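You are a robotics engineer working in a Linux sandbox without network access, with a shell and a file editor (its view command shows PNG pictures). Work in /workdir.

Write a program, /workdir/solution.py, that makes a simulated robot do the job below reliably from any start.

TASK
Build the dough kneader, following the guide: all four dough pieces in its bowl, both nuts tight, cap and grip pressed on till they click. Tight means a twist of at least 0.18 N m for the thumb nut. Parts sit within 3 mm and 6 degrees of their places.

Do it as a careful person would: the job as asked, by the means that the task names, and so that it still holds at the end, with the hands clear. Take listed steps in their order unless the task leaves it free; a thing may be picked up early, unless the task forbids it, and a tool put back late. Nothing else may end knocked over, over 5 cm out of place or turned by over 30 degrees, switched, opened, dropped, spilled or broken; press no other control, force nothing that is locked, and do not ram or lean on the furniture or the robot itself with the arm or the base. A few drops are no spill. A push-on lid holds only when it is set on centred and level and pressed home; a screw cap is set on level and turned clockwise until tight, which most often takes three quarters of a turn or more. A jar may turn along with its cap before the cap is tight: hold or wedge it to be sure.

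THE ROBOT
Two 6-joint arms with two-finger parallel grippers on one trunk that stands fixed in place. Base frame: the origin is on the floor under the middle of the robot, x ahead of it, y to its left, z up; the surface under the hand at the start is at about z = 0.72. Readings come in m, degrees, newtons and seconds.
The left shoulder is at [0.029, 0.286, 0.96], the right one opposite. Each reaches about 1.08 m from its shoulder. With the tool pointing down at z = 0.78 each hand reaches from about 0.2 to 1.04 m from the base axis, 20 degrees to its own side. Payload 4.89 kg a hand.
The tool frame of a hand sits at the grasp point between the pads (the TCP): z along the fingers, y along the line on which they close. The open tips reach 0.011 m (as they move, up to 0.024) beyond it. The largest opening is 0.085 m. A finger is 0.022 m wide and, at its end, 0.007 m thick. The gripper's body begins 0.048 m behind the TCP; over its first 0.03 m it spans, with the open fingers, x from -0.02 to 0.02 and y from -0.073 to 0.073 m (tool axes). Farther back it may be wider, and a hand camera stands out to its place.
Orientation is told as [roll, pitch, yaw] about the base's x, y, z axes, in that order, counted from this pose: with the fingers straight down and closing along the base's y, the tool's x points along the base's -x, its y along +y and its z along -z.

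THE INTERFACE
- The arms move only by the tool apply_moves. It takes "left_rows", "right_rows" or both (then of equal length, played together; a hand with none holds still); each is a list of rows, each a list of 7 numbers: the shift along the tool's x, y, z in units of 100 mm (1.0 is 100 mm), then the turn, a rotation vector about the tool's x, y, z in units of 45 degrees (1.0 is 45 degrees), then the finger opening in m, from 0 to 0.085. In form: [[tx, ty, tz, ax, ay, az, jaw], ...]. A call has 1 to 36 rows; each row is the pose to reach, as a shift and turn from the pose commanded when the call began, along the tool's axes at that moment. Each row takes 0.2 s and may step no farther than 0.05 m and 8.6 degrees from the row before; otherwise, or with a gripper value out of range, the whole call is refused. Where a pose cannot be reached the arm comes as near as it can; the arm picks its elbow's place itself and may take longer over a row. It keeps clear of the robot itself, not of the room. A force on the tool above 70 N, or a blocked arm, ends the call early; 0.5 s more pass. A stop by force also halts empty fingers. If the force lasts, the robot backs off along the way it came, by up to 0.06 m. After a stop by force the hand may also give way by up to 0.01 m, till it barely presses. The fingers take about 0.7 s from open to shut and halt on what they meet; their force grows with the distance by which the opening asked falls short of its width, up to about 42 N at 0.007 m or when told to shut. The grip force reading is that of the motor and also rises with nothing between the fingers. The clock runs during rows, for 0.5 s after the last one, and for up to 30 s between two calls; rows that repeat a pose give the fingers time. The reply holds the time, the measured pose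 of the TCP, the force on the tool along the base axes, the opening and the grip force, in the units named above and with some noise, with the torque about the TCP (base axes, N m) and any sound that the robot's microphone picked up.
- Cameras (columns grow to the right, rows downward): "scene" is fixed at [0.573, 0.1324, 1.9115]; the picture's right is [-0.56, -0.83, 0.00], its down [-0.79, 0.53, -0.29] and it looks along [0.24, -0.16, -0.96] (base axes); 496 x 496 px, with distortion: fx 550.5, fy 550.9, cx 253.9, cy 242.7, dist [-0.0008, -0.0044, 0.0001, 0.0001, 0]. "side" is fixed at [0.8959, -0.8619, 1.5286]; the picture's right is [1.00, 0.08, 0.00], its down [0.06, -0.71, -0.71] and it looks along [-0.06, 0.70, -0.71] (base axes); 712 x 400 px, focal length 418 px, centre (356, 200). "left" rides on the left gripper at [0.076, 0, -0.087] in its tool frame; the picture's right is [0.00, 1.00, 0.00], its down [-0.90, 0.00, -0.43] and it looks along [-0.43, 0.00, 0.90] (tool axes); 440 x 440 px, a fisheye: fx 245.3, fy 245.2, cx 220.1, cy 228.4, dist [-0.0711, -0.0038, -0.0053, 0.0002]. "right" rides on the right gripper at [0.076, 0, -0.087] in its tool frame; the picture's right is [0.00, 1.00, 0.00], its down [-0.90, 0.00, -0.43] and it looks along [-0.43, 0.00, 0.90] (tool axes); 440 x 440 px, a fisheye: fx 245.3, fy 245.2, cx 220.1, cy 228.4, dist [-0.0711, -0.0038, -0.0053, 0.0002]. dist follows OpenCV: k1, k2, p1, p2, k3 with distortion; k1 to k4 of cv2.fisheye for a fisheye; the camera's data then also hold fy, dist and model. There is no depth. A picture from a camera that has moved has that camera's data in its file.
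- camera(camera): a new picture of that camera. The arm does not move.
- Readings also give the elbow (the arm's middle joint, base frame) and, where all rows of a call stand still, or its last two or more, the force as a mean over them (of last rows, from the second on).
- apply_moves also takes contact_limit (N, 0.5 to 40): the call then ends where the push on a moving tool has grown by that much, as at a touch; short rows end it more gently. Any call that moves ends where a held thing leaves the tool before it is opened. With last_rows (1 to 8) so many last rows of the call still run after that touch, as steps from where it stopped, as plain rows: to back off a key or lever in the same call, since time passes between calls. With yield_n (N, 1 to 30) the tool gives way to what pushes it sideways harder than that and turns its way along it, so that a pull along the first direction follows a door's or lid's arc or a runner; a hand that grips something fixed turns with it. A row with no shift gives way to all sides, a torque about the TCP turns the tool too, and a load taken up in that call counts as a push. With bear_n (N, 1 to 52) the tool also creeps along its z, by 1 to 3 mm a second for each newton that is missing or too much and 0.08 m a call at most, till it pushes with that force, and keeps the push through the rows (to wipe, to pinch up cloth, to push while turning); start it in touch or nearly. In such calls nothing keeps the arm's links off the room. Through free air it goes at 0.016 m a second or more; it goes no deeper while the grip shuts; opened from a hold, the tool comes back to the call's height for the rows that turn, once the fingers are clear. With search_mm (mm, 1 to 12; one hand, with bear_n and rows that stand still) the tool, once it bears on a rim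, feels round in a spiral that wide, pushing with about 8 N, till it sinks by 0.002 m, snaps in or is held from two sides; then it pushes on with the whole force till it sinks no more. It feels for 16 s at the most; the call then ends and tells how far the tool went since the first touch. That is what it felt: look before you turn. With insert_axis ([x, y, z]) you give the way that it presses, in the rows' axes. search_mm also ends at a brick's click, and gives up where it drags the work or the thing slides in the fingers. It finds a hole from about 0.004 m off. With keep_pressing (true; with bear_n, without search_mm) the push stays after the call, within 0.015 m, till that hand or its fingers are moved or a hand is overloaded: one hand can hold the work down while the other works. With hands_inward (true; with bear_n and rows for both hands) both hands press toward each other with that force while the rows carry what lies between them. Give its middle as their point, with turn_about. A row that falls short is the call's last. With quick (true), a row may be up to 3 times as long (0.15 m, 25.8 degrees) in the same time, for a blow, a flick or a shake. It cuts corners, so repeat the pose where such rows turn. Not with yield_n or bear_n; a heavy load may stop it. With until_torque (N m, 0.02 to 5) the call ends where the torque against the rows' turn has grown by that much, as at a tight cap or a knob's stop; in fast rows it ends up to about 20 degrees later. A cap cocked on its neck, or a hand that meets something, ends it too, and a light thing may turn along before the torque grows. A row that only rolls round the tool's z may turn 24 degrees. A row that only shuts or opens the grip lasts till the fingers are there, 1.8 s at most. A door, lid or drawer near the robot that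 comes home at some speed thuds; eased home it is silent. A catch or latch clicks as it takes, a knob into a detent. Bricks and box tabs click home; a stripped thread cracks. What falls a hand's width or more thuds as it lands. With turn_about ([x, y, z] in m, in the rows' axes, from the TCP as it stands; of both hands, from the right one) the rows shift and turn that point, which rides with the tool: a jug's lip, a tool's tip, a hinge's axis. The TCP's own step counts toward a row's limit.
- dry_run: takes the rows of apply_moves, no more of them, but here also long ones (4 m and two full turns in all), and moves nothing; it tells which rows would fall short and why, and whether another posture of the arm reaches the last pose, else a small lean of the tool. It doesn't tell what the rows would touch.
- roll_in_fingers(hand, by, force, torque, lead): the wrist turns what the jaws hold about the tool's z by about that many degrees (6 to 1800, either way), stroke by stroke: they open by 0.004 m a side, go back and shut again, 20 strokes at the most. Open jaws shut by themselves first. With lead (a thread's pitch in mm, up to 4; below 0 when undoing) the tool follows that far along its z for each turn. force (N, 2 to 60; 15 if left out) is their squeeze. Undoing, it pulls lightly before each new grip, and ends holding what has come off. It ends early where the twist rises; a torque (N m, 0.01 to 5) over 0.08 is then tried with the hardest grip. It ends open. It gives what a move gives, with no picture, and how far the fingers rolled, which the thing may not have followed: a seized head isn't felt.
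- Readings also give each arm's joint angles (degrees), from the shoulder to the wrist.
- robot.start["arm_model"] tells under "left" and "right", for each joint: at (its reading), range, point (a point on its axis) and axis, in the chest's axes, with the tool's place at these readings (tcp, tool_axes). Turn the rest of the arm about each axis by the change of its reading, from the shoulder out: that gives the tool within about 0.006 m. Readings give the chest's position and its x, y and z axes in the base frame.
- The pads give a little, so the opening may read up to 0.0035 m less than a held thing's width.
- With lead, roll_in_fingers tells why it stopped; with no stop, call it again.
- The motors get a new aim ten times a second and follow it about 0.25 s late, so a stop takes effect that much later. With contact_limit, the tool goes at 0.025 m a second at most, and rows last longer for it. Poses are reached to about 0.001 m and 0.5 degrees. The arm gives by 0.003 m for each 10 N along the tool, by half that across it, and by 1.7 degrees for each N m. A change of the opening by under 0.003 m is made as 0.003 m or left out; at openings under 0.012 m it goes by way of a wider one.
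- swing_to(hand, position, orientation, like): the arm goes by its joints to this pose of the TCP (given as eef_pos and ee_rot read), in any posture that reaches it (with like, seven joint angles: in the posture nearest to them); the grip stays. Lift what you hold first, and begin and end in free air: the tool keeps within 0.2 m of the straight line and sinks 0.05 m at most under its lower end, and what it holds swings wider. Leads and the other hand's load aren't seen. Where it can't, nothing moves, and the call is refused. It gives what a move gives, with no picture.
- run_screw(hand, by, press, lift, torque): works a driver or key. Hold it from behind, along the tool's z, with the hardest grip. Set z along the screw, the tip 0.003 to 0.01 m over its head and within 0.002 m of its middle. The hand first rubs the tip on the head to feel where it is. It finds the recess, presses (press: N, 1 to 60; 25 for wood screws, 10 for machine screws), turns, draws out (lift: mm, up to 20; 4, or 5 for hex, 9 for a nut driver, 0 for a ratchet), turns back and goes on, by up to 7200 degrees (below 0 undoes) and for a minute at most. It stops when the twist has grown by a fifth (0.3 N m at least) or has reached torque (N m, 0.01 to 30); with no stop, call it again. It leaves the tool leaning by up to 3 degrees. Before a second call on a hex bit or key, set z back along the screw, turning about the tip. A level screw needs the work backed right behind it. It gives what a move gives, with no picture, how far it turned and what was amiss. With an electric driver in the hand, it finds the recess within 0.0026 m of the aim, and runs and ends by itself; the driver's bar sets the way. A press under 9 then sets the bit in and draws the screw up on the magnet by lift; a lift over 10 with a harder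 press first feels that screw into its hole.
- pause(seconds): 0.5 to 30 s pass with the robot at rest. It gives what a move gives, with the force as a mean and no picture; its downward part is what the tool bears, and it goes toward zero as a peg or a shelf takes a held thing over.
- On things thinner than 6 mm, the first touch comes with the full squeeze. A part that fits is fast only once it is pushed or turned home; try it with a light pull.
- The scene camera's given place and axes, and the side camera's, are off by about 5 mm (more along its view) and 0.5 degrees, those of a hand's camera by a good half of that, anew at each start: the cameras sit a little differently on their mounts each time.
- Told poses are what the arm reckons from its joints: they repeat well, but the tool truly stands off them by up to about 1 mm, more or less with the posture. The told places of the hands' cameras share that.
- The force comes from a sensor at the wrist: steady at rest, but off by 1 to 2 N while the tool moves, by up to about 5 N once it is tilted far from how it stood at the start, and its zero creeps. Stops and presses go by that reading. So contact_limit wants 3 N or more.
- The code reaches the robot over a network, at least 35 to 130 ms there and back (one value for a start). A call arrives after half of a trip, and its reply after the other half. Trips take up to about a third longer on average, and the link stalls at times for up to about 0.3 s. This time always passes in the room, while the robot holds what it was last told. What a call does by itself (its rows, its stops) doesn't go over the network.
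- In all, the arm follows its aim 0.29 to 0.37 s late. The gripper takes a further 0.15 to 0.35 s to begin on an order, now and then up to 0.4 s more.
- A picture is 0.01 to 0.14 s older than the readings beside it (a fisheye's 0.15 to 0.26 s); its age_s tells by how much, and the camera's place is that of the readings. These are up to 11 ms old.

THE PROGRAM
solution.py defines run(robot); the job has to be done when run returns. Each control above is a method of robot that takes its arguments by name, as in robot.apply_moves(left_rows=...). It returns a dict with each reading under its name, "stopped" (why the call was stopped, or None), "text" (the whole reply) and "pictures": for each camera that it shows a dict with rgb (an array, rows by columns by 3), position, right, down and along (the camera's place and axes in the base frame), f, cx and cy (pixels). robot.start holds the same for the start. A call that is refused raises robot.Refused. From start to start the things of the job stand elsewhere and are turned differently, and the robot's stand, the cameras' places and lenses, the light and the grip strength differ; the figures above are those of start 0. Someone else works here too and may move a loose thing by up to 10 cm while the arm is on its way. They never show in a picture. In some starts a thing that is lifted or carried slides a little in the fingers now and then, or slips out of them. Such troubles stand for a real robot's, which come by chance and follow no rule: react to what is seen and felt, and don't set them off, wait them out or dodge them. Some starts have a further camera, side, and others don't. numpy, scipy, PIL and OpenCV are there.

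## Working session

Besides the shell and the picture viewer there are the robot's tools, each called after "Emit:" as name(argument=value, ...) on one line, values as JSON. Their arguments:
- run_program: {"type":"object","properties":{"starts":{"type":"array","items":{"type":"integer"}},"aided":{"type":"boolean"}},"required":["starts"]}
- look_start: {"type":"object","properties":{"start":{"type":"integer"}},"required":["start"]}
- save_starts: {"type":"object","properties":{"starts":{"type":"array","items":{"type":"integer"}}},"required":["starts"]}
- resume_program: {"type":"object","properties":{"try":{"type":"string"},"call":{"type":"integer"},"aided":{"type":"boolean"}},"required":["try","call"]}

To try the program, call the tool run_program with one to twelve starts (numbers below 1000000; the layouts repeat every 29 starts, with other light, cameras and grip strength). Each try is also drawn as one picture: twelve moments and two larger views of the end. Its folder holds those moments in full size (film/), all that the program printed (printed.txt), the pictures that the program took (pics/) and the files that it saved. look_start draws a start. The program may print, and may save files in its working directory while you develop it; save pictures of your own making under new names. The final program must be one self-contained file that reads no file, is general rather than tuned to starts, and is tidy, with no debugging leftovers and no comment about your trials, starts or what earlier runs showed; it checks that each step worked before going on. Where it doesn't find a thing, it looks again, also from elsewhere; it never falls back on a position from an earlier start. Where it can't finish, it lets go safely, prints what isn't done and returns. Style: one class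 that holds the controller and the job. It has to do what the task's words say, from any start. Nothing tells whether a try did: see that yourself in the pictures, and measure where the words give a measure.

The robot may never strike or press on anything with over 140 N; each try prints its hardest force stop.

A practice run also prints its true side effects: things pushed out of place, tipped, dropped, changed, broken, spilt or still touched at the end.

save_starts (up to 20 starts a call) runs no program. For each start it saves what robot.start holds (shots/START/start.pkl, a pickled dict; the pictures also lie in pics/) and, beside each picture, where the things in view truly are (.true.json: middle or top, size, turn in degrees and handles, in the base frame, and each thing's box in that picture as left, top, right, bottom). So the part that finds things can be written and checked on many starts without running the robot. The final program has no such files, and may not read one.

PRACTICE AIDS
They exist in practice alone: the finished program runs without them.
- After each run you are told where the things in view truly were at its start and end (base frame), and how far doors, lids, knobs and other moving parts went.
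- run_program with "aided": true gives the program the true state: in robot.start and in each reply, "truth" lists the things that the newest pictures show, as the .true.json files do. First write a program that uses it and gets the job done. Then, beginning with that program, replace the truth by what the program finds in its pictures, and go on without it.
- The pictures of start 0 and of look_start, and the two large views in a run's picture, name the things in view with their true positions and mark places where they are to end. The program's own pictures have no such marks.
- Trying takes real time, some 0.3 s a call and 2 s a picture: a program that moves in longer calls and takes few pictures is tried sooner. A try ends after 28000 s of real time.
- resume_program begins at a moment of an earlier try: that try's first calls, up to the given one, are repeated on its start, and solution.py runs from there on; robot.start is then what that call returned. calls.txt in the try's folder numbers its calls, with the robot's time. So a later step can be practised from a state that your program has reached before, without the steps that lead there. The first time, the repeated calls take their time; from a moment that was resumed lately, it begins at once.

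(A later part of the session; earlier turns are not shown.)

```bash
cd /workdir && sed -n 500,900p src/e_ctl.py
```

```text
        if not spots:
            return None

        def bring(mover, thing, rests, suits=None):
            goals = np.concatenate([laid_out(spots, rest) for rest in rests])
            costs = np.repeat([lean(rest) / 8 + rank for rest in rests for rank in range(len(spots))], len(YAWS))
            return choose_transfer(mover, thing, relief, goals, costs, most_gap=MOST_FALL, suits=suits)

        def stand_up(mover, thing):
            leans = LEANING.get(part.kind, []) if lean(thing.pose) > 45 else []
            return bring(mover, thing, [resting(part.kind, *turns, 0) for turns in [(0, 0), *leans]])

        transfer = stand_up(hand, part)
        if not transfer and part.kind in LYING:
            rest = resting(part.kind, LYING[part.kind], 0, 0)
            lying = laid_out(spots, rest)
            can_stand_up = functools.cache(lambda index: stand_up(taker, make_thing(part.kind, lying[index])))
            spins = (0, 45, 90, 135) if part.kind in ROUND else (0, 180)
            transfer = bring(hand, part, [lowered(make_thing(part.kind, rest @ turn(Z, spin))) for spin in spins],
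                             lambda index: can_stand_up(index % len(lying)))
        return transfer or bring(hand, part, [lowered(part)])

    # ------------------------------------------------------------ handling

    def approach(self, hand, thing, goal):
        """Goes to a pose close to a thing, with a last look to see that it still lies there."""
        self.travel(hand, goal)
        self.glance(self.picture(hand), thing)
        self.ease(hand, goal)

    def pick(self, hand, part, transfer):
        grasp, goal, self.pinch_width = transfer.grasp, part.pose @ transfer.grasp, transfer.width
        self.opening[hand] = transfer.width + FINGER_PLAY
        before = goal @ shift(0, 0, -standoff(part.kind, grasp, transfer.width))
        part.tried.append(goal)
        self.approach(hand, part, before)
        self.ease(hand, goal @ shift(0, 0, -2 * MM), 4 * MM)
        self.line(hand, goal, MM, contact_limit=3)
        if part.kind == "dough":
            self.squeeze_softly(hand)
        else:
            self.set_fingers(hand, 0)
        self.in_hand = inverse(self.tool(hand)) @ part.pose
        self.in_hand[1, 3] = inverse(grasp)[1, 3]
        self.held, part.placed, part.fast = part, False, False
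        if not self.holding(hand):
            self.held = None
            part.missed.append(centre(part))
            self.set_fingers(hand, transfer.width + FINGER_PLAY)
            self.line(hand, before, 0.01)
            raise Setback(f"the fingers missed the {part.kind}")
        self.pinch_width = self.width(hand)
        self.ease(hand, shift(0, 0, 0.015) @ self.tool(hand), limit=20)

    def squeeze_softly(self, hand):
        """Closes the fingers just into the dough, each time in one go: in small steps they would overshoot."""
        wide = self.opening[hand]
        for opening in np.arange(38.2, 31, -0.9):
            if self.opening[hand] != wide:
                self.set_fingers(hand, wide)
            self.set_fingers(hand, opening * MM)
            if np.mean(list(self.finger_forces(hand, 4))) > 0.65:
                break

    def tool_for(self, pose):
        return pose @ inverse(self.in_hand)

    def let_go(self, hand, placed):
        part, self.held = self.held, None
        part.pose, part.placed, part.hand = self.tool(hand) @ self.in_hand, placed, hand
        self.set_fingers(hand, self.pinch_width + FINGER_PLAY)
        back = min(standoff(part.kind, inverse(self.in_hand), self.pinch_width), 0.035)
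        self.line(hand, self.tool(hand) @ shift(0, 0, -back), 0.007)

    def set_down(self, hand, goal, placed=False):
        self.travel(hand, self.tool_for(shift(0, 0, 0.02) @ goal))
        self.check_hold(hand, at_base=placed)
        self.ease(hand, self.tool_for(shift(0, 0, 0.02) @ goal))
        if not self.line(hand, self.tool_for(shift(0, 0, 4 * MM) @ goal), 3 * MM, contact_limit=4):
            self.line(hand, self.tool_for(goal), MM, contact_limit=3)
        self.let_go(hand, placed)

    def bear_down(self, hand, force, **options):
        axis = self.tool(hand)[:3, :3].T @ -self.part("base").pose[:3, 2]
        self.stand(hand, 12, bear_n=force, insert_axis=np.round(axis, 4).tolist(), **options)

    def insert(self, hand, seat):
        """Lowers the held part onto its seat, and feels for the way in where it stops short."""
        part, rule = self.held, SEATINGS[self.held.kind]

        def over(height):
            return self.tool_for(seat @ shift(0, 0, height))

        def height():
            return (inverse(seat) @ self.tool(hand) @ self.in_hand)[2, 3]

        self.travel(hand, over(rule.entry + 0.015))
        self.check_hold(hand, at_base=True)
        self.ease(hand, over(rule.entry + 0.015))
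        self.clicked = False
        if not self.line(hand, over(rule.entry + 0.004), 3 * MM, contact_limit=4):
            self.line(hand, over(-3 * MM), 1.5 * MM, contact_limit=4)
        if height() > rule.slack and part.kind != "nut":
            self.check_hold(hand)
        for allowance in (0, MOST_SLIDE, MOST_SLIDE):
            if height() > rule.slack + allowance:
                self.bear_down(hand, 8, search_mm=4)
        if height() > rule.slack + MOST_SLIDE:
            self.line(hand, over(rule.entry + 0.015), 4 * MM, contact_limit=15)
            raise Setback(f"the {part.kind} does not go onto its seat")
        if part.kind == "nut":
            self.held, part.placed, part.hand = None, True, hand
            self.tighten(hand, part, seat)
            return
        if part.kind == "cap" and not self.clicked:
            self.bear_down(hand, 26)
        self.relieve(hand)
        if part.kind == "crank":
            self.align_crank(hand)
        self.let_go(hand, placed=True)
        part.fast = self.clicked

    def align_crank(self, hand):
        """Turns the held crank to lie along the bar, and at first beyond that, since the paddle lags by its play."""
        crank, paddle = self.tool(hand) @ self.in_hand, self.part("paddle")
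        back = -self.off_line(crank)
        if abs(back) > 1:
            for angle in (back + 4 * np.sign(back), back):
                self.line(hand, self.tool_for(crank @ turn(Z, angle)), MM, contact_limit=8)
            paddle.pose = paddle.pose @ turn(Z, -self.off_line(paddle.pose))

    def relieve(self, hand):
        """Takes the push off whatever the tool bears on."""
        push = self.readings[hand + "_ft_force"][2]
        if push > 4:
            self.line(hand, shift(0, 0, (push - 2) * 0.55 * MM) @ self.tool(hand), 2 * MM)

    def tighten(self, hand, nut, seat):
        """Turns the nut between the fingers till it takes the torque."""
        for _ in range(5):
            stopped = self.call("roll_in_fingers", hand=hand, by=720, lead=THREAD_PITCH, torque=NUT_TORQUE)["stopped"]
            nut.fast = "torque" in (stopped or "")
            nut.pose = self.tool(hand) @ self.in_hand
            if stopped or (inverse(seat) @ nut.pose)[2, 3] < -1.5 * MM:
                break
        self.set_fingers(hand, NUT_OPENING)
        self.line(hand, self.tool(hand) @ shift(0, 0, -0.025), 0.007)

    def poses_over(self, hand, part, height):
        """Upright tool poses whose fingertips are at this height on the part's axis, the handiest first."""
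        seat, opening = frame(part.pose[:3, 3], self.part("base").pose[:3, :3]), self.opening[hand]
        tools = np.array([seat @ turn(Z, yaw) @ shift(0, 0, height + fingertip(opening)) @ TOOL_DOWN for yaw in YAWS])
        relief, points = self.relief(part), hand_points(opening)
        lifts = np.array([lift_needed(hand, tool, points, relief) for tool in tools])
        costs = awkwardness(hand, tools, 0.02) + lifts / MM
        if np.isinf(costs.min()):
            raise Setback(f"the {part.kind} is out of reach")
        return tools[np.argsort(costs)[:np.isfinite(costs).sum()]]

    def come_down(self, hand, goal):
        self.travel(hand, goal @ shift(0, 0, -0.02))
        self.ease(hand, goal @ shift(0, 0, -0.02))
        self.ease(hand, goal, 3 * MM)

    def behind_crank(self):
        return unit(flat(-self.part("crank").pose[:3, 0]))

    def plan_steadying(self, hand, tools):
        """One of these poses for this hand, and a way for the other to hold the cap down meanwhile, if there is one."""
        helper, cap, relief = OTHER[hand], self.part("cap"), self.relief()
        self.park(helper)
        presses = press_aslant(helper, carry(cap.pose, top_of(cap) * Z) + 3 * MM * self.behind_crank(), relief)
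        for tool in tools:
            ends = arm_joints(hand, np.array([tool @ shift(0, 0, -0.02), tool @ shift(0, 0, 0.01)]))
            arm = np.concatenate([arm_hull(hand, joints, hand_points(0)) for joints in ends])
            way = reach_past(helper, self.joints(helper), presses, arm, relief)
            if way:
                return tool, way
        return tools[0], None

    @contextlib.contextmanager
    def steadying(self, hand, way):
        """Holds the cap down with this hand's shut fingers, since a push on the crank's end would pry it off.

        That push also leans the shaft over as far as its play allows, so it is drawn upright afterwards.
        """
        self.opening[hand] = 0.0
        self.parked.discard(hand)
        self.go_along(hand, way.poses)
        try:
            self.ease(hand, way.before)
            self.ease(hand, way.over)
            self.line(hand, shift(0, 0, -6 * MM) @ way.touch, 1.5 * MM, contact_limit=4)
            self.bear_down(hand, 45, keep_pressing=True)
            yield
            self.line(hand, frame(2 * MM * self.behind_crank()) @ self.tool(hand), 0.5 * MM)
        finally:
            self.relieve(hand)
            self.line(hand, way.over, 3 * MM)
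            self.line(hand, way.before, 0.01)
            self.go_along(hand, way.poses[::-1])
            self.parked.add(hand)

    def press_home(self, hand, part):
        """Presses on the part with the shut fingers till it clicks, or has borne more than such a fit ever takes."""
        self.opening[hand] = 0.0
        tools = self.poses_over(hand, part, top_of(part) + 3 * MM)
        goal, way = self.plan_steadying(hand, tools) if part.kind == "grip" else (tools[0], None)
        self.come_down(hand, goal)
        with self.steadying(OTHER[hand], way) if way else contextlib.nullcontext():
            self.clicked = False
            self.line(hand, goal @ shift(0, 0, 8 * MM), MM, contact_limit=4)
            for force in (16, 21, 26, 31, 37, 44, 52):
                if not self.clicked:
                    self.bear_down(hand, force)
            part.fast = self.clicked or self.readings[hand + "_ft_force"][2] > 46
            self.relieve(hand)
            self.line(hand, goal @ shift(0, 0, -0.015), 4 * MM)
            part.fast |= self.clicked

    def fasten(self, hand, part):
        """Makes a part fast that rests on its seat. A nut that has jammed on its way down is backed off first."""
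        if part.kind == "nut":
            self.opening[hand] = NUT_OPENING
            goal = self.poses_over(hand, part, 5 * MM)[0]
            self.come_down(hand, goal)
            self.in_hand = inverse(goal) @ part.pose
            if part.fast:
                self.call("roll_in_fingers", hand=hand, by=-720, lead=-THREAD_PITCH)
            self.tighten(hand, part, self.seats(part)[0])
        else:
            self.press_home(hand, part)

    def recover(self):
        """After a setback, puts what the hand still holds back where it was taken from."""
        if self.held:
            self.set_down(self.active, self.held.pose)

    # ------------------------------------------------------------ the steps of the guide

    def plan_pull(self, hand, base, near, far):
        """The shift of the base's far post that brings its stud into reach and sweeps aside the least."""
        pulls = []
        for way in (turn(Z, yaw)[:3, 0] for yaw in range(0, 360, 10)):
            for length in np.arange(0.01, 0.12, 0.005):
                if stud_within_reach(hand, far + length * way, 0.022):
                    swing = heading(far + length * way - near) - heading(far - near)
                    swept = [make_thing("base", frame(far + share * length * way) @ turn(Z, share * angle) @ frame(-far) @ base.pose)
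                             for share in (0.4, 0.8, 1.1) for angle in (0, (swing + 180) % 360 - 180)]
                    taken = widened(make_relief(self.board, FLOOR, swept).exact - FLOOR, 0.012) > 0
                    in_way = [thing for thing in self.others(base) if taken[footprint(self.board, thing)].any()]
                    cost = length + 2 * sum(thing.shape.radius for thing in in_way)
                    pulls.append(SimpleNamespace(post=far, way=length * way, swept=swept, in_way=in_way, cost=cost))
                    break
        if not pulls:
            raise Setback("the base is out of reach")
        return min(pulls, key=lambda pull: pull.cost)

    def pull_base(self, hand, base, pull):
        """Pinches a post near its foot, takes the weight off it and draws the base along by it."""
        opening = self.opening[hand] = 0.046
        room, relief, rest = working_room(opening - FINGER_PLAY), self.relief(), self.relief(base)
        tools = np.array([frame(pull.post + 0.05 * Z) @ turn(Z, way) @ turn(Y, 45) @ turn(Z, yaw) @ TOOL_DOWN @ shift(0, 0, -7 * MM)
                          for way in YAWS for yaw in (0, 180)])
        lifts = np.array([max(lift_needed(hand, tool, room, relief), lift_needed(hand, frame(pull.way) @ tool, room, rest))
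                          for tool in tools])
        costs = awkwardness(hand, tools) + np.where(lifts > 0.04, np.inf, lifts / (5 * MM))
        if np.isinf(costs.min()):
            raise Setback("there is no way to take hold of the base")
        tool = shift(0, 0, lifts[costs.argmin()]) @ tools[costs.argmin()]
        self.approach(hand, base, tool @ shift(0, 0, -0.05))
        self.ease(hand, tool, 4 * MM)
        self.set_fingers(hand, 0)
        if abs(self.width(hand) - 2 * POST_RADIUS * MM) < 3.2 * MM:
            self.line(hand, frame(3 * MM * Z) @ tool, MM, contact_limit=20)
            self.line(hand, frame(3 * MM * Z + pull.way) @ tool, 3 * MM, contact_limit=25)
            self.line(hand, shift(0, 0, tool[2, 3] - self.tool(hand)[2, 3]) @ self.tool(hand), MM)
        self.set_fingers(hand, opening)
        self.line(hand, self.tool(hand) @ shift(0, 0, -0.05), 0.007)
        base.pose, base.lost = frame(pull.way / 2) @ base.pose, True

    def set_up_base(self):
        """Works toward a base whose studs an upright hand can reach. Tells whether it can."""
        base = self.part("base")
        self.locate(base)
        hand = base.hand
        near, far = sorted(carry(base.pose, np.outer((-POST_X, POST_X), MM * X)), key=lambda post: reach_to(hand, post))
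        base.done = bool(self.assembly()) or stud_within_reach(hand, far, 0.012)
        if base.done:
            return True
        self.find_lost()
        pull = self.plan_pull(hand, base, near, far)
        for part in pull.in_way:
            self.locate(part)
            relief, crowded = self.relief(part), make_relief(self.board, self.ground, self.others(part) + pull.swept)
            goals = laid_out(free_spots(crowded, part, part.hand, hand), lowered(part))
            transfer = choose_transfer(part.hand, part, relief, goals, most_gap=MOST_FALL)
            if not transfer:
                raise Setback(f"the {part.kind} lies in the way of the base")
            self.pick(part.hand, part, transfer)
            self.set_down(part.hand, transfer.goal)
        self.pull_base(hand, base, pull)
        return False

    def find_lost(self):
        for thing in self.things:
            if thing.lost:
                self.locate(thing)

    def next_part(self):
        return next((part for kind in GUIDE_ORDER for part in self.parts(kind) if not part.done), None)

    def advance(self, part):
        """Looks at the part and brings it one step nearer to its place. Tells whether it is done."""
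        base, self.ground = self.part("base"), WARY_GROUND
        if (base.lost or not base.done) and not self.set_up_base():
            return False
        self.locate(part)
        hand = part.hand
        if self.in_place(part):
            part.placed = True
            part.done = part.kind not in FASTENED or part.fast
            if part.kind == "nut" and self.misfit(part)[1] > 2.5 * MM:
                part.done = False
            if not part.done:
                self.fasten(hand, part)
                return False
            return True
        self.find_lost()
        for self.ground in (WARY_GROUND, BARE_GROUND, TIGHT_GROUND):
            fitting = self.plan_fitting(hand, part, self.relief(part))
            if fitting and base.hand != hand:
                self.follow_assembly(hand, self.close_views(hand, base))
                fitting = self.plan_fitting(hand, part, self.relief(part))
            transfer = fitting or self.plan_staging(hand, part, self.relief(part))
            if transfer:
                break
        else:
            raise Setback(f"there is no way to take hold of the {part.kind}")
        self.pick(hand, part, transfer)
        if fitting and part.kind != "dough":
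            self.insert(hand, transfer.goal)
        else:
            self.set_down(hand, transfer.goal, placed=bool(fitting))
        return False

    def persist(self, step, *arguments):
        """Repeats a step till it tells that it is done. Where setbacks pile up, all loose parts are sought anew."""
        troubles, stale = ["it does not come to an end"], False
        for _ in range(14):
            try:
                self.recover()
                if stale and self.board:
                    stale = False
                    self.take_stock(self.survey())
                if step(*arguments):
                    return
            except Setback as setback:
                troubles.append(setback)
                stale = len(troubles) % 3 == 0
        raise Setback(troubles[-1])

    def withdraw(self):
        """Puts down what the hand still holds, and takes both hands clear."""
        with contextlib.suppress(Setback):
            self.recover()
        if self.held:
            hand, self.held = self.active, None
            self.line(hand, shift(0, 0, -0.3) @ self.tool(hand), 5 * MM, contact_limit=4)
            self.set_fingers(hand, self.pinch_width + FINGER_PLAY)
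        for hand in (self.active, OTHER[self.active]):
            with contextlib.suppress(Setback):
                self.park(hand)

    def run(self):
        try:
            self.persist(self.find_parts)
            self.persist(self.set_up_base)
            while part := self.next_part():
                self.persist(self.advance, part)
            print("The kneader is built.")
        except Exception as trouble:
            left = [part.kind for kind in ("base", *GUIDE_ORDER) for part in self.parts(kind) if not part.done]
            print(f"Not done: {', '.join(left)} ({trouble}).")
        finally:
            self.withdraw()


def run(robot):
    KneaderBuilder(robot).run()
```

```bash
cd /workdir && cat src/d_find.py
```

```text
# ---------------------------------------------------------------- finding parts

# How each part may rest (turns about its x and then its y), and after how many degrees it looks the same.
RESTS = {
    "base": [(0, 0, 180)], "bowl": [(0, 0, 0)], "dough": [(0, 0, 0)], "bar": [(0, 0, 180), (90, 0, 180)],
    "paddle": [(0, 0, 180), (96, 0, 360)],
    "crank": [(0, 0, 360), (90, 0, 360), (-90, 0, 360), (180, -16, 360), (0, -90, 360)],
    "nut": [(0, 0, 0), (180, 0, 0), (90, 0, 360), (48, 0, 360)],
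    "bush": [(0, 0, 0), (180, 0, 0), (90, 0, 360), (60, 0, 360)],
    "cap": [(0, 0, 0), (180, 0, 0), (90, 0, 360)],
    "grip": [(0, 0, 0), (180, 0, 0), (86, 0, 360)],
}
# The logarithms of brightness, red to green and green to blue against the board, and how much they vary.
COLOURS = {
    "base": ((-0.25, 0.85, 0), (0.5, 0.35, 0.2)), "bar": ((-0.25, 0.85, 0), (0.5, 0.35, 0.2)),
    "bowl": ((0, 0, 0), (0.6, 0.2, 0.2)), "paddle": ((0.05, 0.03, 0), (0.5, 0.15, 0.15)),
    "crank": ((0.2, 0, -0.05), (0.5, 0.12, 0.15)), "dough": ((0.35, 0.02, 0), (0.25, 0.1, 0.15)),
    "nut": ((-1.05, 0.02, -0.07), (0.35, 0.12, 0.15)), "bush": ((-0.4, 0.23, 0.95), (0.6, 0.15, 0.35)),
    "cap": ((-0.35, 0.95, 0), (0.4, 0.3, 0.2)), "grip": ((0, 0.23, 0.33), (0.35, 0.15, 0.16)),
}
ROUND = ("bowl", "nut", "bush", "cap", "grip")
LAYER = 4 * MM


def resting(kind, about_x, about_y, yaw):
    """The part's pose at rest on a floor at z = 0, with its middle over the origin."""
    axes = turn(Z, yaw) @ turn(Y, about_y) @ turn(X, about_x)
    middle = carry(axes, SHAPES[kind].centre)
    return shift(-middle[0], -middle[1], -carry(axes, SHAPES[kind].points)[:, 2].min()) @ axes


@functools.cache
def rest_poses(kind):
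    step = min(np.degrees(6 * MM / SHAPES[kind].radius), 20)
    return [resting(kind, about_x, about_y, yaw) for about_x, about_y, period in RESTS[kind]
            for yaw in np.linspace(0, period, int(period / step) or 1, endpoint=False)]


def settled(thing, placed):
    """The thing's pose, upright where it stands nearly so on the floor, and a round one with its x level."""
    pose = thing.pose
    if thing.kind == "dough" or (not placed and thing.shape.radius < 0.03 and lean(pose) < 4):
        pose = aligned(pose, Z)
    if thing.kind in ROUND and 4 < lean(pose) < 176:
        pose = pose @ turn(Z, heading(pose[2, :2]) - 90)
    return frame(centre(thing) - carry(pose, thing.shape.centre)) @ pose


def board_colour(board, view):
    points = carry(board.pose, lattice(*(np.linspace(-0.45, 0.45, 40) * size for size in BOARD_SIZE[:2]), [BOARD_SIZE[2]])[:, :, 0])
    pixels = project(view, points)
    colours = sample(view.image, pixels)[in_picture(view, pixels)] + 3
    colours = colours[colours[:, 0] < 1.4 * colours[:, 2]]
    return np.median(colours, 0) if len(colours) > 20 else np.array([150, 150, 140], np.float32)


def make_mosaic(board, views, low, high):
    """The views laid over a window of the map, from which colours and edges at any height are read."""
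    first, last = map_cells(np.array(low)), map_cells(np.array(high))
    window = np.s_[first[0]:last[0] + 1, first[1]:last[1] + 1]
    floor = cv2.GaussianBlur(FLOOR, (0, 0), 4)[window]
    mosaic = SimpleNamespace(board=board, views=views, window=window, layers={},
                             floor=np.dstack([map_points()[window], floor]))
    total, weights = np.zeros((*floor.shape, 3)), np.full(floor.shape, 1e-6)
    for view in views:
        colour, weight = laid_flat(mosaic, view, 12 * MM)
        total, weights = total + weight[..., None] * (colour + 3) / board_colour(board, view), weights + weight
    red, green, blue = np.moveaxis(np.log(total / weights[..., None] + 0.01), -1, 0)
    mosaic.colour = np.dstack([np.log((np.exp(red) + np.exp(green) + np.exp(blue)) / 3), red - green, green - blue])
    return mosaic


def laid_flat(mosaic, view, height):
    """The view's colours at this height over the mosaic's floor, and how well it sees each place."""
    rows, columns = mosaic.floor.shape[:2]
    coarse = cv2.resize(mosaic.floor, (columns // 3, rows // 3), interpolation=cv2.INTER_LINEAR)
    points = carry(mosaic.board.pose, coarse + height * Z)
    pixels = project(view, points)
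    weight = in_picture(view, pixels) * np.clip(unit(camera_pose(view)[:3, 3] - points)[..., 2] - 0.55, 0, 0.3)
    pixels, weight = (cv2.resize(grid.astype(np.float32), (columns, rows)) for grid in (pixels, weight))
    return sample(view.image, pixels), weight


def edge_field(image):
    """The image's edges, as cosine and sine of twice the direction across them, counted from its first index."""
    colour = cv2.log(cv2.GaussianBlur(image, (0, 0), 0.7) + 30)
    by_x, by_y = (cv2.Sobel(colour, -1, *order, scale=1 / 8) for order in ((0, 1), (1, 0)))
    xx, yy, xy = (cv2.transform(a * b, np.ones((1, 3))) for a, b in ((by_x, by_x), (by_y, by_y), (by_x, by_y)))
    return np.stack([xx - yy, 2 * xy]) / (xx + yy + 0.06 ** 2)


def edge_layer(mosaic, level):
    """The edge field on which the views agree at this level."""
    if level not in mosaic.layers:
        total, weights = np.zeros((2, *mosaic.floor.shape[:2]), np.float32), 0.05
        for view in mosaic.views:
            colour, weight = laid_flat(mosaic, view, level * LAYER)
            total, weights = total + weight * edge_field(colour), weights + weight
        mosaic.layers[level] = np.pad(total / weights, ((0, 0), (80, 80), (80, 80)))
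    return mosaic.layers[level]


def edge_response(mosaic, kind, rest):
    """At each place of the mosaic, how well the edges suit the part resting so, on all of its sides."""
    model = make_thing(kind, rest)
    shown = outline(model, 3.0 * Z)
    points, spans = carry(rest, model.shape.points[shown]), model.shape.spans[shown] @ rest[:3, :3].T
    order = np.argsort(np.arctan2(points[:, 1], points[:, 0]))
    lengths = np.cumsum((np.hypot(*spans.T[:2]) * (points[:, 2] < 0.09))[order])
    sectors = order[np.searchsorted(lengths, (np.arange(60) + 0.5) / 60 * lengths[-1])].reshape(6, -1)
    rows, columns = mosaic.floor.shape[:2]
    responses = np.zeros((len(sectors), rows, columns), np.float32)
    for picks, response in zip(sectors, responses):
        for point, span in zip(points[picks], spans[picks]):
            row, column = np.rint(point[:2] / CELL).astype(int) + 80
            layer = edge_layer(mosaic, round(point[2] / LAYER))[:, row:row + rows, column:column + columns]
            twice = 2 * np.arctan2(span[1], span[0])
            for channel, factor in zip(layer, (-np.cos(twice), -np.sin(twice))):
                cv2.scaleAdd(channel, factor / len(picks), response, response)
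    return (responses.mean(0) + responses.min(0)) / 2


def without_ridges(response):
    """What stands out of a response on all sides, unlike the ridge that any long straight edge gives."""
    ends = np.rint([10 * turn(Z, yaw)[:2, 0] for yaw in range(0, 180, 15)]).astype(int)
    lines = [cv2.line(np.zeros((21, 21), np.uint8), (10 - end).tolist(), (10 + end).tolist(), 1) for end in ends]
    return response - np.max([cv2.morphologyEx(response, cv2.MORPH_OPEN, line) for line in lines], 0).clip(0)


def colour_likeness(mosaic, kind):
    mean, spread = COLOURS[kind]
    likeness = np.exp(-0.5 * np.sum(((mosaic.colour - mean) / spread) ** 2, -1)).astype(np.float32)
    return cv2.GaussianBlur(likeness, (0, 0), min(0.25 * SHAPES[kind].radius / CELL, 8))


def best_fit(guesses, views, others, rough=(5, 3)):
    """The guess that fits best without sinking into the table: all get a rough fit, and the better ones a fine one."""
    def fitted(guess, widths):
        fit(guess, views, widths, others)
        if lowest(guess) < TABLE_HEIGHT - 7 * MM:
            guess.match, guess.score = 0.0, -np.inf
        return guess

    guesses = sorted((fitted(guess, rough) for guess in guesses), key=lambda guess: -guess.score)
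    return max((fitted(guess, (2, 1)) for guess in guesses[:5]), key=lambda guess: guess.score)


def poses_near(thing):
    """Other poses that a loose thing may have: slid along its axes, or tipped over. A long one keeps its direction."""
    rests = rest_poses(thing.kind) if len(RESTS[thing.kind]) > 1 else []
    if thing.shape.radius > 0.03:
        rests = [rest for rest in rests if abs(rest[:3, 0] @ thing.pose[:3, 0]) > 0.95]
    slides = [way * length * axis for axis, size in zip(thing.pose[:3, :3].T, np.ptp(thing.shape.points, axis=0))
              for length in np.arange(0.008, max(size / 4, 0.02), 0.008) for way in (-1, 1) if abs(axis[2]) < 0.5]
    return [frame(flat(centre(thing)) + lowest(thing) * Z) @ rest for rest in rests] + [frame(slide) @ thing.pose for slide in slides]


def find_loose(thing, views, others):
    """The best fit of a loose thing near its pose. Only its pin and its hole tell the crank's ends and faces apart."""
    best = best_fit([make_thing(thing.kind, pose) for pose in (thing.pose, *poses_near(thing))], views, others)
    if thing.kind != "crank":
        return best
    middle = shift(CRANK_PIN_X / 2 * MM, 0, 7.05 * MM)
    turned = [best.pose @ middle @ turn(axis, 180) @ inverse(middle) for axis in (0 * X, X, Y, Z)]
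    return best_fit([make_thing("crank", pose) for pose in turned], views, others, rough=(3,))


def find_slid(held, tool, views):
    """The held part as it has slid or swung between the pads, or None if it is seen just as well where it was."""
    twists, down = np.kron(np.eye(2), tool[:3, :3]), unit(tool[:3, [0, 2]] @ -tool[2, [0, 2]])

    def fitted(slide, widths, give):
        guess = make_thing(held.kind, frame(slide * MM * down) @ held.pose)
        fit(guess, views, (3, 2), freedom=twists[:, 1::2], give=(0.001, 0.01))
        return fit(guess, views, widths, freedom=twists[:, 0::2], give=give)

    still = fitted(0, (2, 1), (0.0002, 0.003))
    slid = max((fitted(slide, (5, 3, 2, 1), (0.002, 0.1)) for slide in (0, 3, 6, 10)), key=lambda guess: guess.match)
    return slid if slid.match > max(still.match + 0.06, LEAST_MATCH) else None


def count_near(thing, places):
    return sum(np.linalg.norm(centre(thing) - place) < 0.015 for place in places)


def distinct(finds, gap):
    """The finds that keep this gap from all that are listed before them."""
    kept = []
    for find in finds:
        if all(np.linalg.norm(centre(find) - centre(better)) > gap for better in kept):
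            kept.append(find)
    return kept


def find_near(mosaic, kind, known, responses, nearby):
    """The best fit of a part among the rests that suit these places of the mosaic, or None if no view shows them."""
    rests, responses, spots, guesses = rest_poses(kind), responses[:, nearby], mosaic.floor[nearby], []
    for k in np.argsort(-responses.max(1)):
        pose = mosaic.board.pose @ frame(spots[responses[k].argmax()]) @ rests[k]
        if len(guesses) < 12 and all(np.trace(pose[:3, :3].T @ other.pose[:3, :3]) < 2.85 for other in guesses):
            guesses.append(make_thing(kind, pose))
    views = sorted((view for view in mosaic.views if in_sight(guesses[0], view)),
                   key=lambda view: np.linalg.norm(camera_pose(view)[:3, 3] - centre(guesses[0])))
    return best_fit(guesses, views[:5], known) if views else None


def search(mosaic, kind, known, places, earlier=None):
    """The likeliest finds of a kind of part apart from the known things, best first, each with its rating.

    Given an earlier mosaic of the same window, edges that have come since then count for more.
    """
    responses = np.array([edge_response(mosaic, kind, rest).astype(np.float16) for rest in rest_poses(kind)])
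    edges = fresh = without_ridges(responses.max(0).astype(np.float32))
    if earlier:
        stale = functools.reduce(np.maximum, (edge_response(earlier, kind, rest) for rest in rest_poses(kind)))
        fresh = edges - widened(without_ridges(stale), 4 * MM).clip(0)
    weight = 0.4 + colour_likeness(mosaic, kind)
    unseen = make_relief(mosaic.board, BARE_GROUND - FLOOR, known).near[mosaic.window] < 0.008
    finds = []
    for evidence in itertools.islice(itertools.cycle((fresh, edges, fresh)), places):
        peak = np.unravel_index((evidence * weight * unseen).argmax(), weight.shape)
        apart = np.linalg.norm(mosaic.floor - mosaic.floor[peak], axis=-1)
        find = unseen[peak] and edges[peak] > 0 and find_near(mosaic, kind, known, responses, apart < 4 * CELL)
        if find and find.score > 0:
            find.rating = find.score * weight[peak] ** 2 * (0.3 + max(fresh[peak], 0) / edges[peak])
            finds.append(find)
        unseen &= apart > 0.022
    return distinct(sorted(finds, key=lambda find: -find.rating), 0.015)


def strange_edges(view, known, blur):
    """The view's edge field without the outlines of the known things."""
    strange = view.usable.copy()
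    for thing in known:
        pixels = project(view, carry(thing.pose, thing.shape.points[outline(thing, camera_pose(view)[:3, 3], known)]))
        columns, rows = np.rint(pixels[in_picture(view, pixels)]).astype(int).T
        strange[rows, columns] = 0
    field = edge_field(view.image) * cv2.erode(strange, np.ones((5, 5), np.uint8))
    return [cv2.GaussianBlur(channel, (0, 0), blur) for channel in field]


def edge_votes(form, axes, places, view, field):
    """For many poses of a shape at once, how much of its outline lies on edges of the field."""
    picks = np.random.default_rng(0).permutation(len(form.points))[:600]
    points, eyes = form.points[picks], np.einsum("ni,nij->nj", camera_pose(view)[:3, 3] - places, axes)
    first, second = (eyes @ faces[picks].T > dot(points, faces[picks]) for faces in (form.first, form.second))
    pose, point = np.nonzero((first != second) | (first & form.sharp[picks]))
    start, end = (project(view, places[pose] + np.einsum("nij,nj->ni", axes[pose], ends[point]))
                  for ends in (points, points + form.spans[picks]))
    across, down = (end - start).T
    columns, rows = np.rint(start).astype(int).clip(0, len(field[0]) - 1).T
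    votes = field[0][rows, columns] * (across ** 2 - down ** 2) - field[1][rows, columns] * 2 * across * down
    return np.bincount(pose, votes / (np.hypot(across, down) + 1e-6), len(places))


def search_upon(thing, views, known, relief):
    """The best fit of a part that has fallen from its pose and come to rest on other things, at any slant.

    Random poses are dropped onto the relief, and those with the most votes climb toward more in ever smaller steps.
    """
    form, dice = thing.shape, np.random.default_rng()
    cloud = dice.permutation(form.cloud)[:200] - form.centre

    def scattered(axes, middles, turns, shifts):
        axes = Rotation.from_rotvec(turns * dice.normal(size=middles.shape)).as_matrix() @ axes
        return axes, middles + shifts * dice.normal(size=middles.shape)

    def votes(axes, middles, fields):
        return sum(edge_votes(form, axes, middles - axes @ form.centre, *sight) for sight in zip(views, fields))

    fields, kept = [strange_edges(view, known, 3) for view in views], []
    for spread in itertools.product((0.1, 0.3, 0.7, 2), (0.03, 0.05, 0.08)):
        axes, middles = scattered(thing.pose[:3, :3], np.tile(centre(thing), (5000, 1)), *spread)
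        local = carry(relief.to_board, middles[:, None] + cloud @ axes.transpose(0, 2, 1))
        below = relief.exact[map_cells(local)]
        middles[:, 2] -= np.min(local[..., 2] - below, 1)
        best = np.argsort(-votes(axes, middles, fields) * (below.max(1) > BOARD_SIZE[2] + MM))[:20]
        kept += zip(axes[best], middles[best])
    axes, middles = map(np.array, zip(*kept))
    for step in np.linspace(5, 1.5, 6):
        fields = [strange_edges(view, known, 0.6 * step) for view in views]
        steps = np.tile(np.arange(25) > 0, len(kept))[:, None] * step * MM
        axes, middles = scattered(axes.repeat(25, 0), middles.repeat(25, 0), steps / form.radius, steps)
        tally = votes(axes, middles, fields).reshape(-1, 25)
        best = (25 * np.arange(len(kept)) + tally.argmax(1))[np.argsort(-tally.max(1))]
        axes, middles = axes[best], middles[best]
    guesses = [make_thing(thing.kind, frame(middle - turned @ form.centre, turned)) for turned, middle in zip(axes, middles)]
    return best_fit(distinct(guesses, 4 * MM)[:24], views, known)
```

```bash
cd /workdir && cat src/b_vis.py src/c_map.py
```

```text
# ---------------------------------------------------------------- pictures

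FAINT_MATCH, LEAST_MATCH, SURE_MATCH = 0.3, 0.36, 0.42
SIGHT_STEPS = np.array([0.5, 1, 2, 3.5, 5, 7, 10, 13, 17, 22, 28, 35, 44, 55, 68, 84, 104, 130]) * MM


def make_mount():
    """How a hand's camera truly sits against its told place, and how well that is known."""
    return SimpleNamespace(pose=np.eye(4), certainty=np.diag(20 * np.repeat([0.003, 0.005], 3) ** -2.0))


def make_view(picture, tool=None, opening=None, mount=None):
    """A picture with its camera. A hand camera's told place is corrected by the shared `mount`."""
    told = frame(picture["position"], np.stack([picture[k] for k in ("right", "down", "along")], 1))
    rgb = np.asarray(picture["rgb"], np.uint8)
    view = SimpleNamespace(
        told=told, mount=mount or make_mount(),
        image=cv2.GaussianBlur(rgb.astype(np.float32), (0, 0), 0.6),
        fisheye=picture.get("model") == "fisheye", dist=picture.get("dist", np.zeros(4)),
        focal=np.array([picture["f"], picture.get("fy", picture["f"])]),
        middle=np.array([picture["cx"], picture["cy"]]), usable=np.zeros(rgb.shape[:2], np.uint8))
    view.usable[3:-3, 3:-3] = 1
    if view.fisheye:
        pixels = lattice(np.arange(rgb.shape[0]), np.arange(rgb.shape[1]))[..., ::-1]
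        view.usable[np.linalg.norm(pixels - view.middle, axis=-1) > 0.96 * picture["f"]] = 0
        gripper = np.concatenate([skin(piece, 1.5 * MM) for piece in finger_pieces(opening) + body_pieces()[:1]])
        columns, rows = project(view, carry(tool, gripper)).clip(0, len(rgb) - 1).astype(int).T
        view.usable[rows, columns] = 0
        view.usable = cv2.erode(view.usable, np.ones((9, 9), np.uint8))
    return view


def camera_pose(view):
    return view.told @ view.mount.pose


def project(view, points):
    camera = camera_pose(view)
    local = (points - camera[:3, 3]) @ camera[:3, :3]
    off_axis = np.hypot(local[..., 0], local[..., 1]) + 1e-12
    if view.fisheye:
        spread, terms = np.arctan2(off_axis, local[..., 2]), view.dist[:4]
    else:
        spread, terms = np.minimum(off_axis / np.maximum(local[..., 2], 1e-6), 2), view.dist[:2]
    bent = spread * np.polyval([*terms[::-1], 1], spread ** 2)
    return view.middle + view.focal * local[..., :2] * (bent / off_axis)[..., None]


def sample(image, pixels):
    return cv2.remap(image, pixels.astype(np.float32), None, cv2.INTER_LINEAR)


def in_picture(view, pixels):
    height, width = view.usable.shape
    columns, rows = np.moveaxis(np.rint(pixels).astype(int), -1, 0)
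    return view.usable[rows.clip(0, height - 1), columns.clip(0, width - 1)] > 0


def hidden(thing, points, eye):
    """Which points the thing hides from the eye."""
    local, eye = carry(inverse(thing.pose), points), carry(inverse(thing.pose), eye)
    ways = unit(eye - local)
    to_centre = thing.shape.centre - local
    ahead = dot(to_centre, ways)
    passing = np.linalg.norm(to_centre - np.maximum(ahead, 0)[:, None] * ways, axis=1) < thing.shape.radius
    if passing.any():
        steps = SIGHT_STEPS[SIGHT_STEPS < ahead.max() + thing.shape.radius]
        rays = local[passing, None] + steps[:, None] * ways[passing, None]
        passing[passing] = inside(thing.shape.solids, rays).any(1)
    return passing


def outline(thing, eye, others=()):
    """Indices of the edge samples that show from the eye: sharp edges and silhouettes."""
    form = thing.shape
    ways = carry(inverse(thing.pose), eye) - form.points
    grazing = dot(ways, form.first) * dot(ways, form.second) < 0
    shown = np.flatnonzero(form.sharp | grazing)
    for cover in (thing, *(other for other in others if other is not thing)):
        if len(shown):
            shown = shown[~hidden(cover, carry(thing.pose, form.points[shown]), eye)]
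    return shown


def find_edges(view, pixels, normals, width):
    """For each point, the offset along its normal to the likeliest edge, and that edge's support (0 to 1)."""
    offsets = np.arange(-int(2.5 * width + 2), int(2.5 * width + 2) + 0.1, 0.5)
    line = pixels[:, None] + offsets[:, None] * normals[:, None]
    aside = (normals[:, ::-1] * [1, -1])[:, None]
    before, middle, after = (sample(view.image, line + k * aside) for k in (-1, 0, 1))
    profile = (before + middle + after) / 3
    across = np.linalg.norm(profile[:, 2:] - profile[:, :-2], axis=2)
    along = np.linalg.norm(after - before, axis=2)[:, 2:-2] / 2
    slope = across[:, 1:-1]
    contrast = np.maximum(slope - along - 1, 0) / (profile[:, 2:-2].mean(2) + 40)
    peak = (slope >= across[:, :-2]) & (slope > across[:, 2:])
    rise, bend = across[:, :-2] - across[:, 2:], across[:, :-2] - 2 * slope + across[:, 2:]
    places = offsets[2:-2] + 0.25 * np.clip(rise / np.minimum(bend, -1e-6), -1, 1)
    support = peak * contrast / (contrast + 0.06) * np.exp(-0.5 * (places / width) ** 2)
    best = np.arange(len(pixels)), support.argmax(1)
    return places[best], support[best]


def edge_terms(thing, view, shown, width):
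    """How the thing's edges lie against the picture's, and how that changes as they move."""
    points = carry(thing.pose, thing.shape.points[shown])
    pixels = project(view, points + 1e-4 * np.eye(4, 3, -1)[:, None])
    seen = in_picture(view, pixels[0])
    if seen.sum() < 5:
        return None
    slopes = (pixels[1:] - pixels[0])[:, seen] / 1e-4
    spans = np.einsum("nk,knd->nd", thing.shape.spans[shown][seen] @ thing.pose[:3, :3].T, slopes)
    normals = unit(spans)[:, ::-1] * [1, -1]
    offsets, support = find_edges(view, pixels[0, seen], normals, max(width, thing.shape.lumps))
    return SimpleNamespace(
        points=points[seen], slopes=np.einsum("nd,knd->nk", normals, slopes), offsets=offsets,
        support=support, lengths=np.minimum(np.linalg.norm(spans, axis=1), 4))


def twist_slopes(terms, pivot):
    """The edges' change with a shift and with a turn about the pivot."""
    return np.hstack([terms.slopes, np.cross(terms.points - pivot, terms.slopes)])


def twisted(pose, twist, pivot):
    return frame(pivot + twist[:3]) @ turn(twist[3:], np.degrees(1)) @ frame(-pivot) @ pose


def centre(thing):
    return carry(thing.pose, thing.shape.centre)


def in_sight(thing, view):
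    return in_picture(view, project(view, carry(thing.pose, thing.shape.points[::20]))).mean() > 0.2


def make_thing(kind, pose, lost=False):
    """A thing: where it is and which hand saw it, how well it matched, and how far the job has got with it."""
    return SimpleNamespace(kind=kind, shape=SHAPES[kind], pose=pose, hand=None, lost=lost, score=0.0, match=0.0,
                           least_match=FAINT_MATCH if kind == "dough" else LEAST_MATCH,
                           tried=[], missed=[], alarmed=False, placed=False, fast=False, done=False)


def double(thing):
    return make_thing(thing.kind, thing.pose)


def fit(thing, views, widths=(6, 3, 1.5, 1), others=(), freedom=np.eye(6), give=(0.01, 0.3), riders=()):
    """Moves the thing, and its riders with it, till the edges lie on those of the pictures, and rates the match.

    `freedom` holds, as columns, the twists that it may make; `give` is the shift (m) and the turn
    (radians) that are plausible from where it starts.
    """
    stiffness = np.diag(np.repeat(give, 3) ** -2.0) * 20
    group, moved = (thing, *riders), np.zeros(6)
    for width in widths:
        shown = [(member, view, outline(member, camera_pose(view)[:3, 3], (*others, *group)))
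                 for member in group for view in views]
        for _ in range(2):
            pivot, normal, pull = centre(thing), stiffness.copy(), -stiffness @ moved
            found = [terms for sight in shown if (terms := edge_terms(*sight, width))]
            for terms in found:
                slopes = twist_slopes(terms, pivot)
                weighted = slopes.T * terms.support ** 2 * terms.lengths / width
                normal += weighted @ slopes
                pull += weighted @ terms.offsets
            twist = freedom @ np.linalg.solve(freedom.T @ normal @ freedom, freedom.T @ pull)
            for member in group:
                member.pose = twisted(member.pose, twist, pivot)
            moved += twist
    length = sum(terms.lengths.sum() for terms in found)
    thing.match = sum(terms.support @ terms.lengths for terms in found) / max(length, 20)
    thing.score = (thing.match - 0.25) * length
    return thing


def calibrate(thing, views, widths, others=()):
    """Fits a thing and the mount of the camera that took the views together. The board stays level on the table."""
    mount, moved = views[0].mount, np.zeros(6)
    stiffness = np.zeros((12, 12))
    stiffness[:6, :6], stiffness[6:, 6:] = np.diag(np.repeat([0.003, 0.03], 3) ** -2.0), mount.certainty
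    if thing.kind == "board":
        stiffness[2:5, 2:5] = 1e14 * np.eye(3)
    for width in widths:
        shown = [outline(thing, camera_pose(view)[:3, 3], others) for view in views]
        for _ in range(2):
            pivot, normal, pull = centre(thing), stiffness.copy(), -stiffness[:, 6:] @ moved
            for view, indices in zip(views, shown):
                terms, camera = edge_terms(thing, view, indices, width), camera_pose(view)
                if terms:
                    own = -twist_slopes(terms, camera[:3, 3]) @ np.kron(np.eye(2), camera[:3, :3])
                    slopes = np.hstack([twist_slopes(terms, pivot), own])
                    weighted = slopes.T * terms.support ** 2 * terms.lengths / width
                    normal += weighted @ slopes
                    pull += weighted @ terms.offsets
            twist = np.linalg.solve(normal, pull)
            thing.pose = twisted(thing.pose, twist[:6], pivot)
            mount.pose = mount.pose @ twisted(np.eye(4), twist[6:], np.zeros(3))
            moved += twist[6:]
    mount.certainty = np.linalg.inv(np.linalg.inv(normal)[6:, 6:])


def find_board(views):
    """The work board: a grey rectangle in a surround of wood. Its x points away from the robot."""
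    cell = 0.01
    reach = np.arange(-1.3, 1.3, cell)
    points = lattice(reach, reach, [TABLE_HEIGHT])[:, :, 0]
    total, count = np.zeros((2, len(reach), len(reach)), np.float32)
    for view in views:
        pixels = project(view, points)
        colour, seen = sample(cv2.blur(view.image, (3, 3)), pixels) + 5, in_picture(view, pixels)
        total += seen * np.clip((np.log(colour[..., 0] / colour[..., 2]) - 0.4) / 0.2, -1, 1)
        count += seen
    wooden = total / np.maximum(count, 1)
    depth, length = np.rint(BOARD_SIZE[:2] / cell).astype(int)
    ahead = (points[..., 0] > 0.4) & (points[..., 0] < 1.1) & (abs(points[..., 1]) < 0.5)
    choices = []
    for yaw in np.arange(-90, 90, 1.5):
        spun = carry(turn(Z, yaw), points)
        turned = sample(wooden, (spun[..., 1::-1] - reach[0]) / cell)
        core, inner, outer = (cv2.boxFilter(turned, -1, (length + k, depth + k), normalize=False) for k in (-8, 0, 8))
        score = np.where(ahead, (outer - inner) - (inner - core) - 0.2 * core, -np.inf)
        place = np.unravel_index(score.argmax(), score.shape)
        choices.append((score[place], frame(spun[place]) @ turn(Z, yaw)))
    board = make_thing("board", max(choices, key=lambda choice: choice[0])[1])
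    return fit(board, views, (5, 3, 2), freedom=np.eye(6)[:, [0, 1, 5]])


# ---------------------------------------------------------------- the height map

CELL = 2 * MM
MAP_CORNER = np.array([-0.42, -0.76])
MAP_CELLS = (400, 760)
GUIDE_HALF_WIDTH, GUIDE_SLOPE, GUIDE_HEIGHT = 0.215, 1.7, 0.28
CLUTTER_GAP, CLUTTER_HEIGHT = 0.07, 0.12


def map_points():
    return lattice(*(corner + CELL * np.arange(n) for corner, n in zip(MAP_CORNER, MAP_CELLS)))


def map_cells(local):
    cells = np.rint((local[..., :2] - MAP_CORNER) / CELL).astype(int)
    return cells[..., 0].clip(0, MAP_CELLS[0] - 1), cells[..., 1].clip(0, MAP_CELLS[1] - 1)


def ground_heights():
    """In the board's frame: the floor that parts rest on, scant and ample room for the guide, and room for clutter."""
    x, y = np.moveaxis(map_points(), -1, 0)
    floor = BOARD_SIZE[2] * ((abs(x) < BOARD_SIZE[0] / 2) & (abs(y) < BOARD_SIZE[1] / 2))
    guides = [np.clip((x - BOARD_SIZE[0] / 2 - less) * GUIDE_SLOPE, 0, GUIDE_HEIGHT) * (abs(y) < GUIDE_HALF_WIDTH - less)
              for less in (0.01, 0)]
    clutter = np.clip((abs(y) - BOARD_SIZE[1] / 2 - CLUTTER_GAP) * 2.5, 0, CLUTTER_HEIGHT)
    return np.maximum.accumulate([floor, *guides, clutter]).astype(np.float32)


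FLOOR, TIGHT_GROUND, BARE_GROUND, WARY_GROUND = ground_heights()


def widened(heights, margin):
    size = 2 * round(margin / CELL) + 1
    return cv2.dilate(heights, cv2.getStructuringElement(cv2.MORPH_ELLIPSE, (size, size)))


def lowest(thing):
    return carry(thing.pose, thing.shape.points)[:, 2].min()


def top_of(thing):
    return thing.shape.cloud[:, 2].max()


def footprint(board, thing):
    return map_cells(carry(inverse(board.pose) @ thing.pose, thing.shape.cloud))


def make_relief(board, ground, things):
    """Heights of all that stands about, widened a little for close work and more for travel."""
    heights = ground.copy()
    to_board = inverse(board.pose)
    for thing in things:
        local = carry(to_board @ thing.pose, thing.shape.cloud)
        np.maximum.at(heights, map_cells(local), local[:, 2].astype(np.float32))
    return SimpleNamespace(
        board=board, to_board=to_board, exact=heights, near=widened(heights, 4 * MM), far=widened(heights, 22 * MM) + 15 * MM)


def headroom(relief, heights, points):
    local = carry(relief.to_board, points)
    return np.min(local[..., 2] - heights[map_cells(local)])


BODY_POINTS = np.concatenate([skin(piece, 10 * MM) for piece in body_pieces()])
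ARM_RADIUS = 62 * MM
ARM_SHELL = np.array([(0, 0, -52)] + [(35 * np.cos(a), 35 * np.sin(a), -38) for a in np.arange(6) * np.pi / 3]) * MM


def hand_points(*openings):
    """Points on the gripper at these openings, in the tool's frame."""
    return np.concatenate([skin(piece, 6 * MM) for opening in openings for piece in finger_pieces(opening)] + [BODY_POINTS])


def arm_axis(tool, links):
    """Points along the middle of the arm, from the elbow to the gripper's body."""
    links = np.vstack([links, carry(tool, -0.2 * Z)])
    return np.linspace(links[:-1], links[1:], 7).reshape(-1, 3)


def arm_clearance(hand, joints, points, relief, heights):
    """The least height of the arm, and of these points of its tool, over the relief."""
    tool, links = arm_pose(hand, joints)
    shell = arm_axis(tool, links)[:, None] + ARM_SHELL
    return min(headroom(relief, heights, carry(tool, points)), headroom(relief, relief.far, shell))


def arm_hull(hand, joints, points):
    """Points on the arm, and these points of its tool, in the base frame."""
    tool, links = arm_pose(hand, joints)
    axis = np.vstack([np.linspace(arm_side(hand)[1], links[0], 8), arm_axis(tool, links)])
    ball = ARM_RADIUS * unit(lattice(*[(-1, 0, 1)] * 3).reshape(-1, 3))
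    return np.concatenate([carry(tool, points), (axis[:, None] + ball).reshape(-1, 3)])
```

```bash
cd /workdir && grep -n -i "dough\|setback\|seems" runs/039_start200/log.txt | cut -c1-220 | head -70
```

```text
7:  found dough 0.66 [708.2 -110.8 743.3] 1 
8:  found dough 0.62 [690.7 246.7 738.6] 4 
9:  found dough 0.55 [794.7 199.6 744.2] 2 
10:  found dough 0.35 [737.4 137.2 744.8] 2 
133:== advance dough call 150 t 383 cpu 82 pics 53
134:  > locate dough
136:  inspect right dough  True 0.62 at [707.9 -111.3 744.2] lean 0.0 yaw -6 | minus truth [-1.1 -2.3 -0.8] tilt 0 yaw 36.0
137:  > pick right dough
139:  > glance dough
140:     fit glance dough match 0.65 score 69 moved [0.6 0.5 0.0] rot [-0.   0.   0.2]
166:== advance dough call 178 t 438 cpu 84 pics 58
167:  > locate dough
168:  > count_dough right dough
174:  inspect right dough placed True 0.62 at [879.8 -84.2 770.1] lean 0.4 yaw 39 | minus truth [-1.2 -2.2 1.1] tilt 0 yaw 73.0
175:  in_place dough True   fast False
176:== advance dough call 185 t 453 cpu 86 pics 61
177:  > locate dough
179:  inspect left dough  True 0.50 at [689.2 246.6 737.7] lean 0.0 yaw 3 | minus truth [0.2 -0.4 -1.3] tilt 18 yaw -27.0
183:  > pick left dough
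185:  > glance dough
186:     fit glance dough match 0.41 score 28 moved [1.0 0.5 0.0] rot [-0. -0. -0.]
212:== advance dough call 220 t 524 cpu 87 pics 69
213:  > locate dough
214:  > count_dough left dough
220:  inspect left dough placed True 0.50 at [832.4 -93.9 765.3] lean 0.9 yaw 139 | minus truth [1.4 2.1 -3.7] tilt 0 yaw -43.0
221:  in_place dough True   fast False
222:== advance dough call 228 t 542 cpu 89 pics 72
223:  > locate dough
225:  inspect left dough  False 0.29 at [794.7 199.6 744.2] lean 1.7 yaw 1 | minus truth [0.7 0.6 -0.8] tilt 0 yaw 132.0
228:  inspect left dough  True 0.32 at [629.7 387.6 736.9] lean 0.0 yaw 2 | minus truth [-164.3 188.6 -8.1] tilt 0 yaw 132.0
230:  inspect left dough  True 0.32 at [755.1 360.0 732.7] lean 0.0 yaw -4 | minus truth [-38.9 161.0 -12.3] tilt 0 yaw 132.0
232:  inspect left dough  True 0.33 at [733.1 370.9 733.9] lean 0.0 yaw 1 | minus truth [-60.9 171.9 -11.1] tilt 0 yaw 132.0
233:  > find_on_base dough
234:  > count_dough right dough
242:  inspect left dough  False 0.26 at [712.7 524.7 734.5] lean 6.1 yaw -0 | minus truth [-81.3 325.7 -10.5] tilt 0 yaw 132.0
244:  inspect left dough  False 0.28 at [658.6 531.7 730.4] lean 3.7 yaw 0 | minus truth [-135.4 332.7 -14.6] tilt 0 yaw 132.0
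246:  inspect left dough  False 0.28 at [738.7 551.6 736.0] lean 3.7 yaw -0 | minus truth [-55.3 352.6 -9.0] tilt 0 yaw 132.0
247:  > find_on_base dough
248:  > count_dough right dough
256:  inspect left dough  False 0.29 at [775.0 543.3 734.5] lean 3.0 yaw -0 | minus truth [-19.0 344.3 -10.5] tilt 0 yaw 132.0
258:  inspect left dough  True 0.34 at [581.4 504.6 734.0] lean 0.0 yaw 3 | minus truth [-212.6 305.6 -11.0] tilt 0 yaw 132.0
263:  > pick left dough
265:  > glance dough
266:     fit glance dough match 0.37 score 21 moved [-1.0 -5.8 0.0] rot [-0.  -0.   0.2]
267:  SETBACK the dough seems to have moved
268:== advance dough call 415 t 958 cpu 111 pics 153
269:  > locate dough
271:  inspect left dough  True 0.39 at [564.3 508.2 737.4] lean 0.0 yaw 3 | minus truth [-229.7 309.2 -7.6] tilt 0 yaw 132.0
272:  > pick left dough
274:  > glance dough
275:     fit glance dough match 0.39 score 24 moved [1.7 -0.5 0.0] rot [-0.   0.  -0.2]
330:  SETBACK the fingers missed the dough
336:  found dough 0.62 [880.5 -83.6 770.9] 1 
337:  found dough 0.50 [832.4 -94.3 764.1] 1 
338:  found dough 0.34 [794.2 199.4 741.6] 1 
339:  found dough 0.31 [737.1 136.7 744.7] 3 
346:== advance dough call 527 t 1176 cpu 143 pics 177
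347:  > locate dough
349:  inspect left dough  True 0.30 at [794.1 199.5 741.9] lean 0.0 yaw -1 | minus truth [0.1 0.5 -3.1] tilt 0 yaw 132.0
350:  > pick left dough
352:  > glance dough
353:     fit glance dough match 0.29 score 6 moved [-0.3 0.3 0.0] rot [-0.  0.  0.]
379:== advance dough call 555 t 1252 cpu 144 pics 182
380:  > locate dough
381:  > count_dough left dough
386:  inspect left dough placed True 0.30 at [880.8 -83.3 772.1] lean 1.0 yaw 40 | minus truth [-0.2 -1.3 3.1] tilt 0 yaw 73.0
387:  in_place dough True   fast False
388:== advance dough call 562 t 1269 cpu 146 pics 185
389:  > locate dough
391:  inspect left dough  True 0.37 at [735.8 136.2 743.3] lean 0.0 yaw -0 | minus truth [-1.2 -0.8 -1.7] tilt 0 yaw 10.0
```

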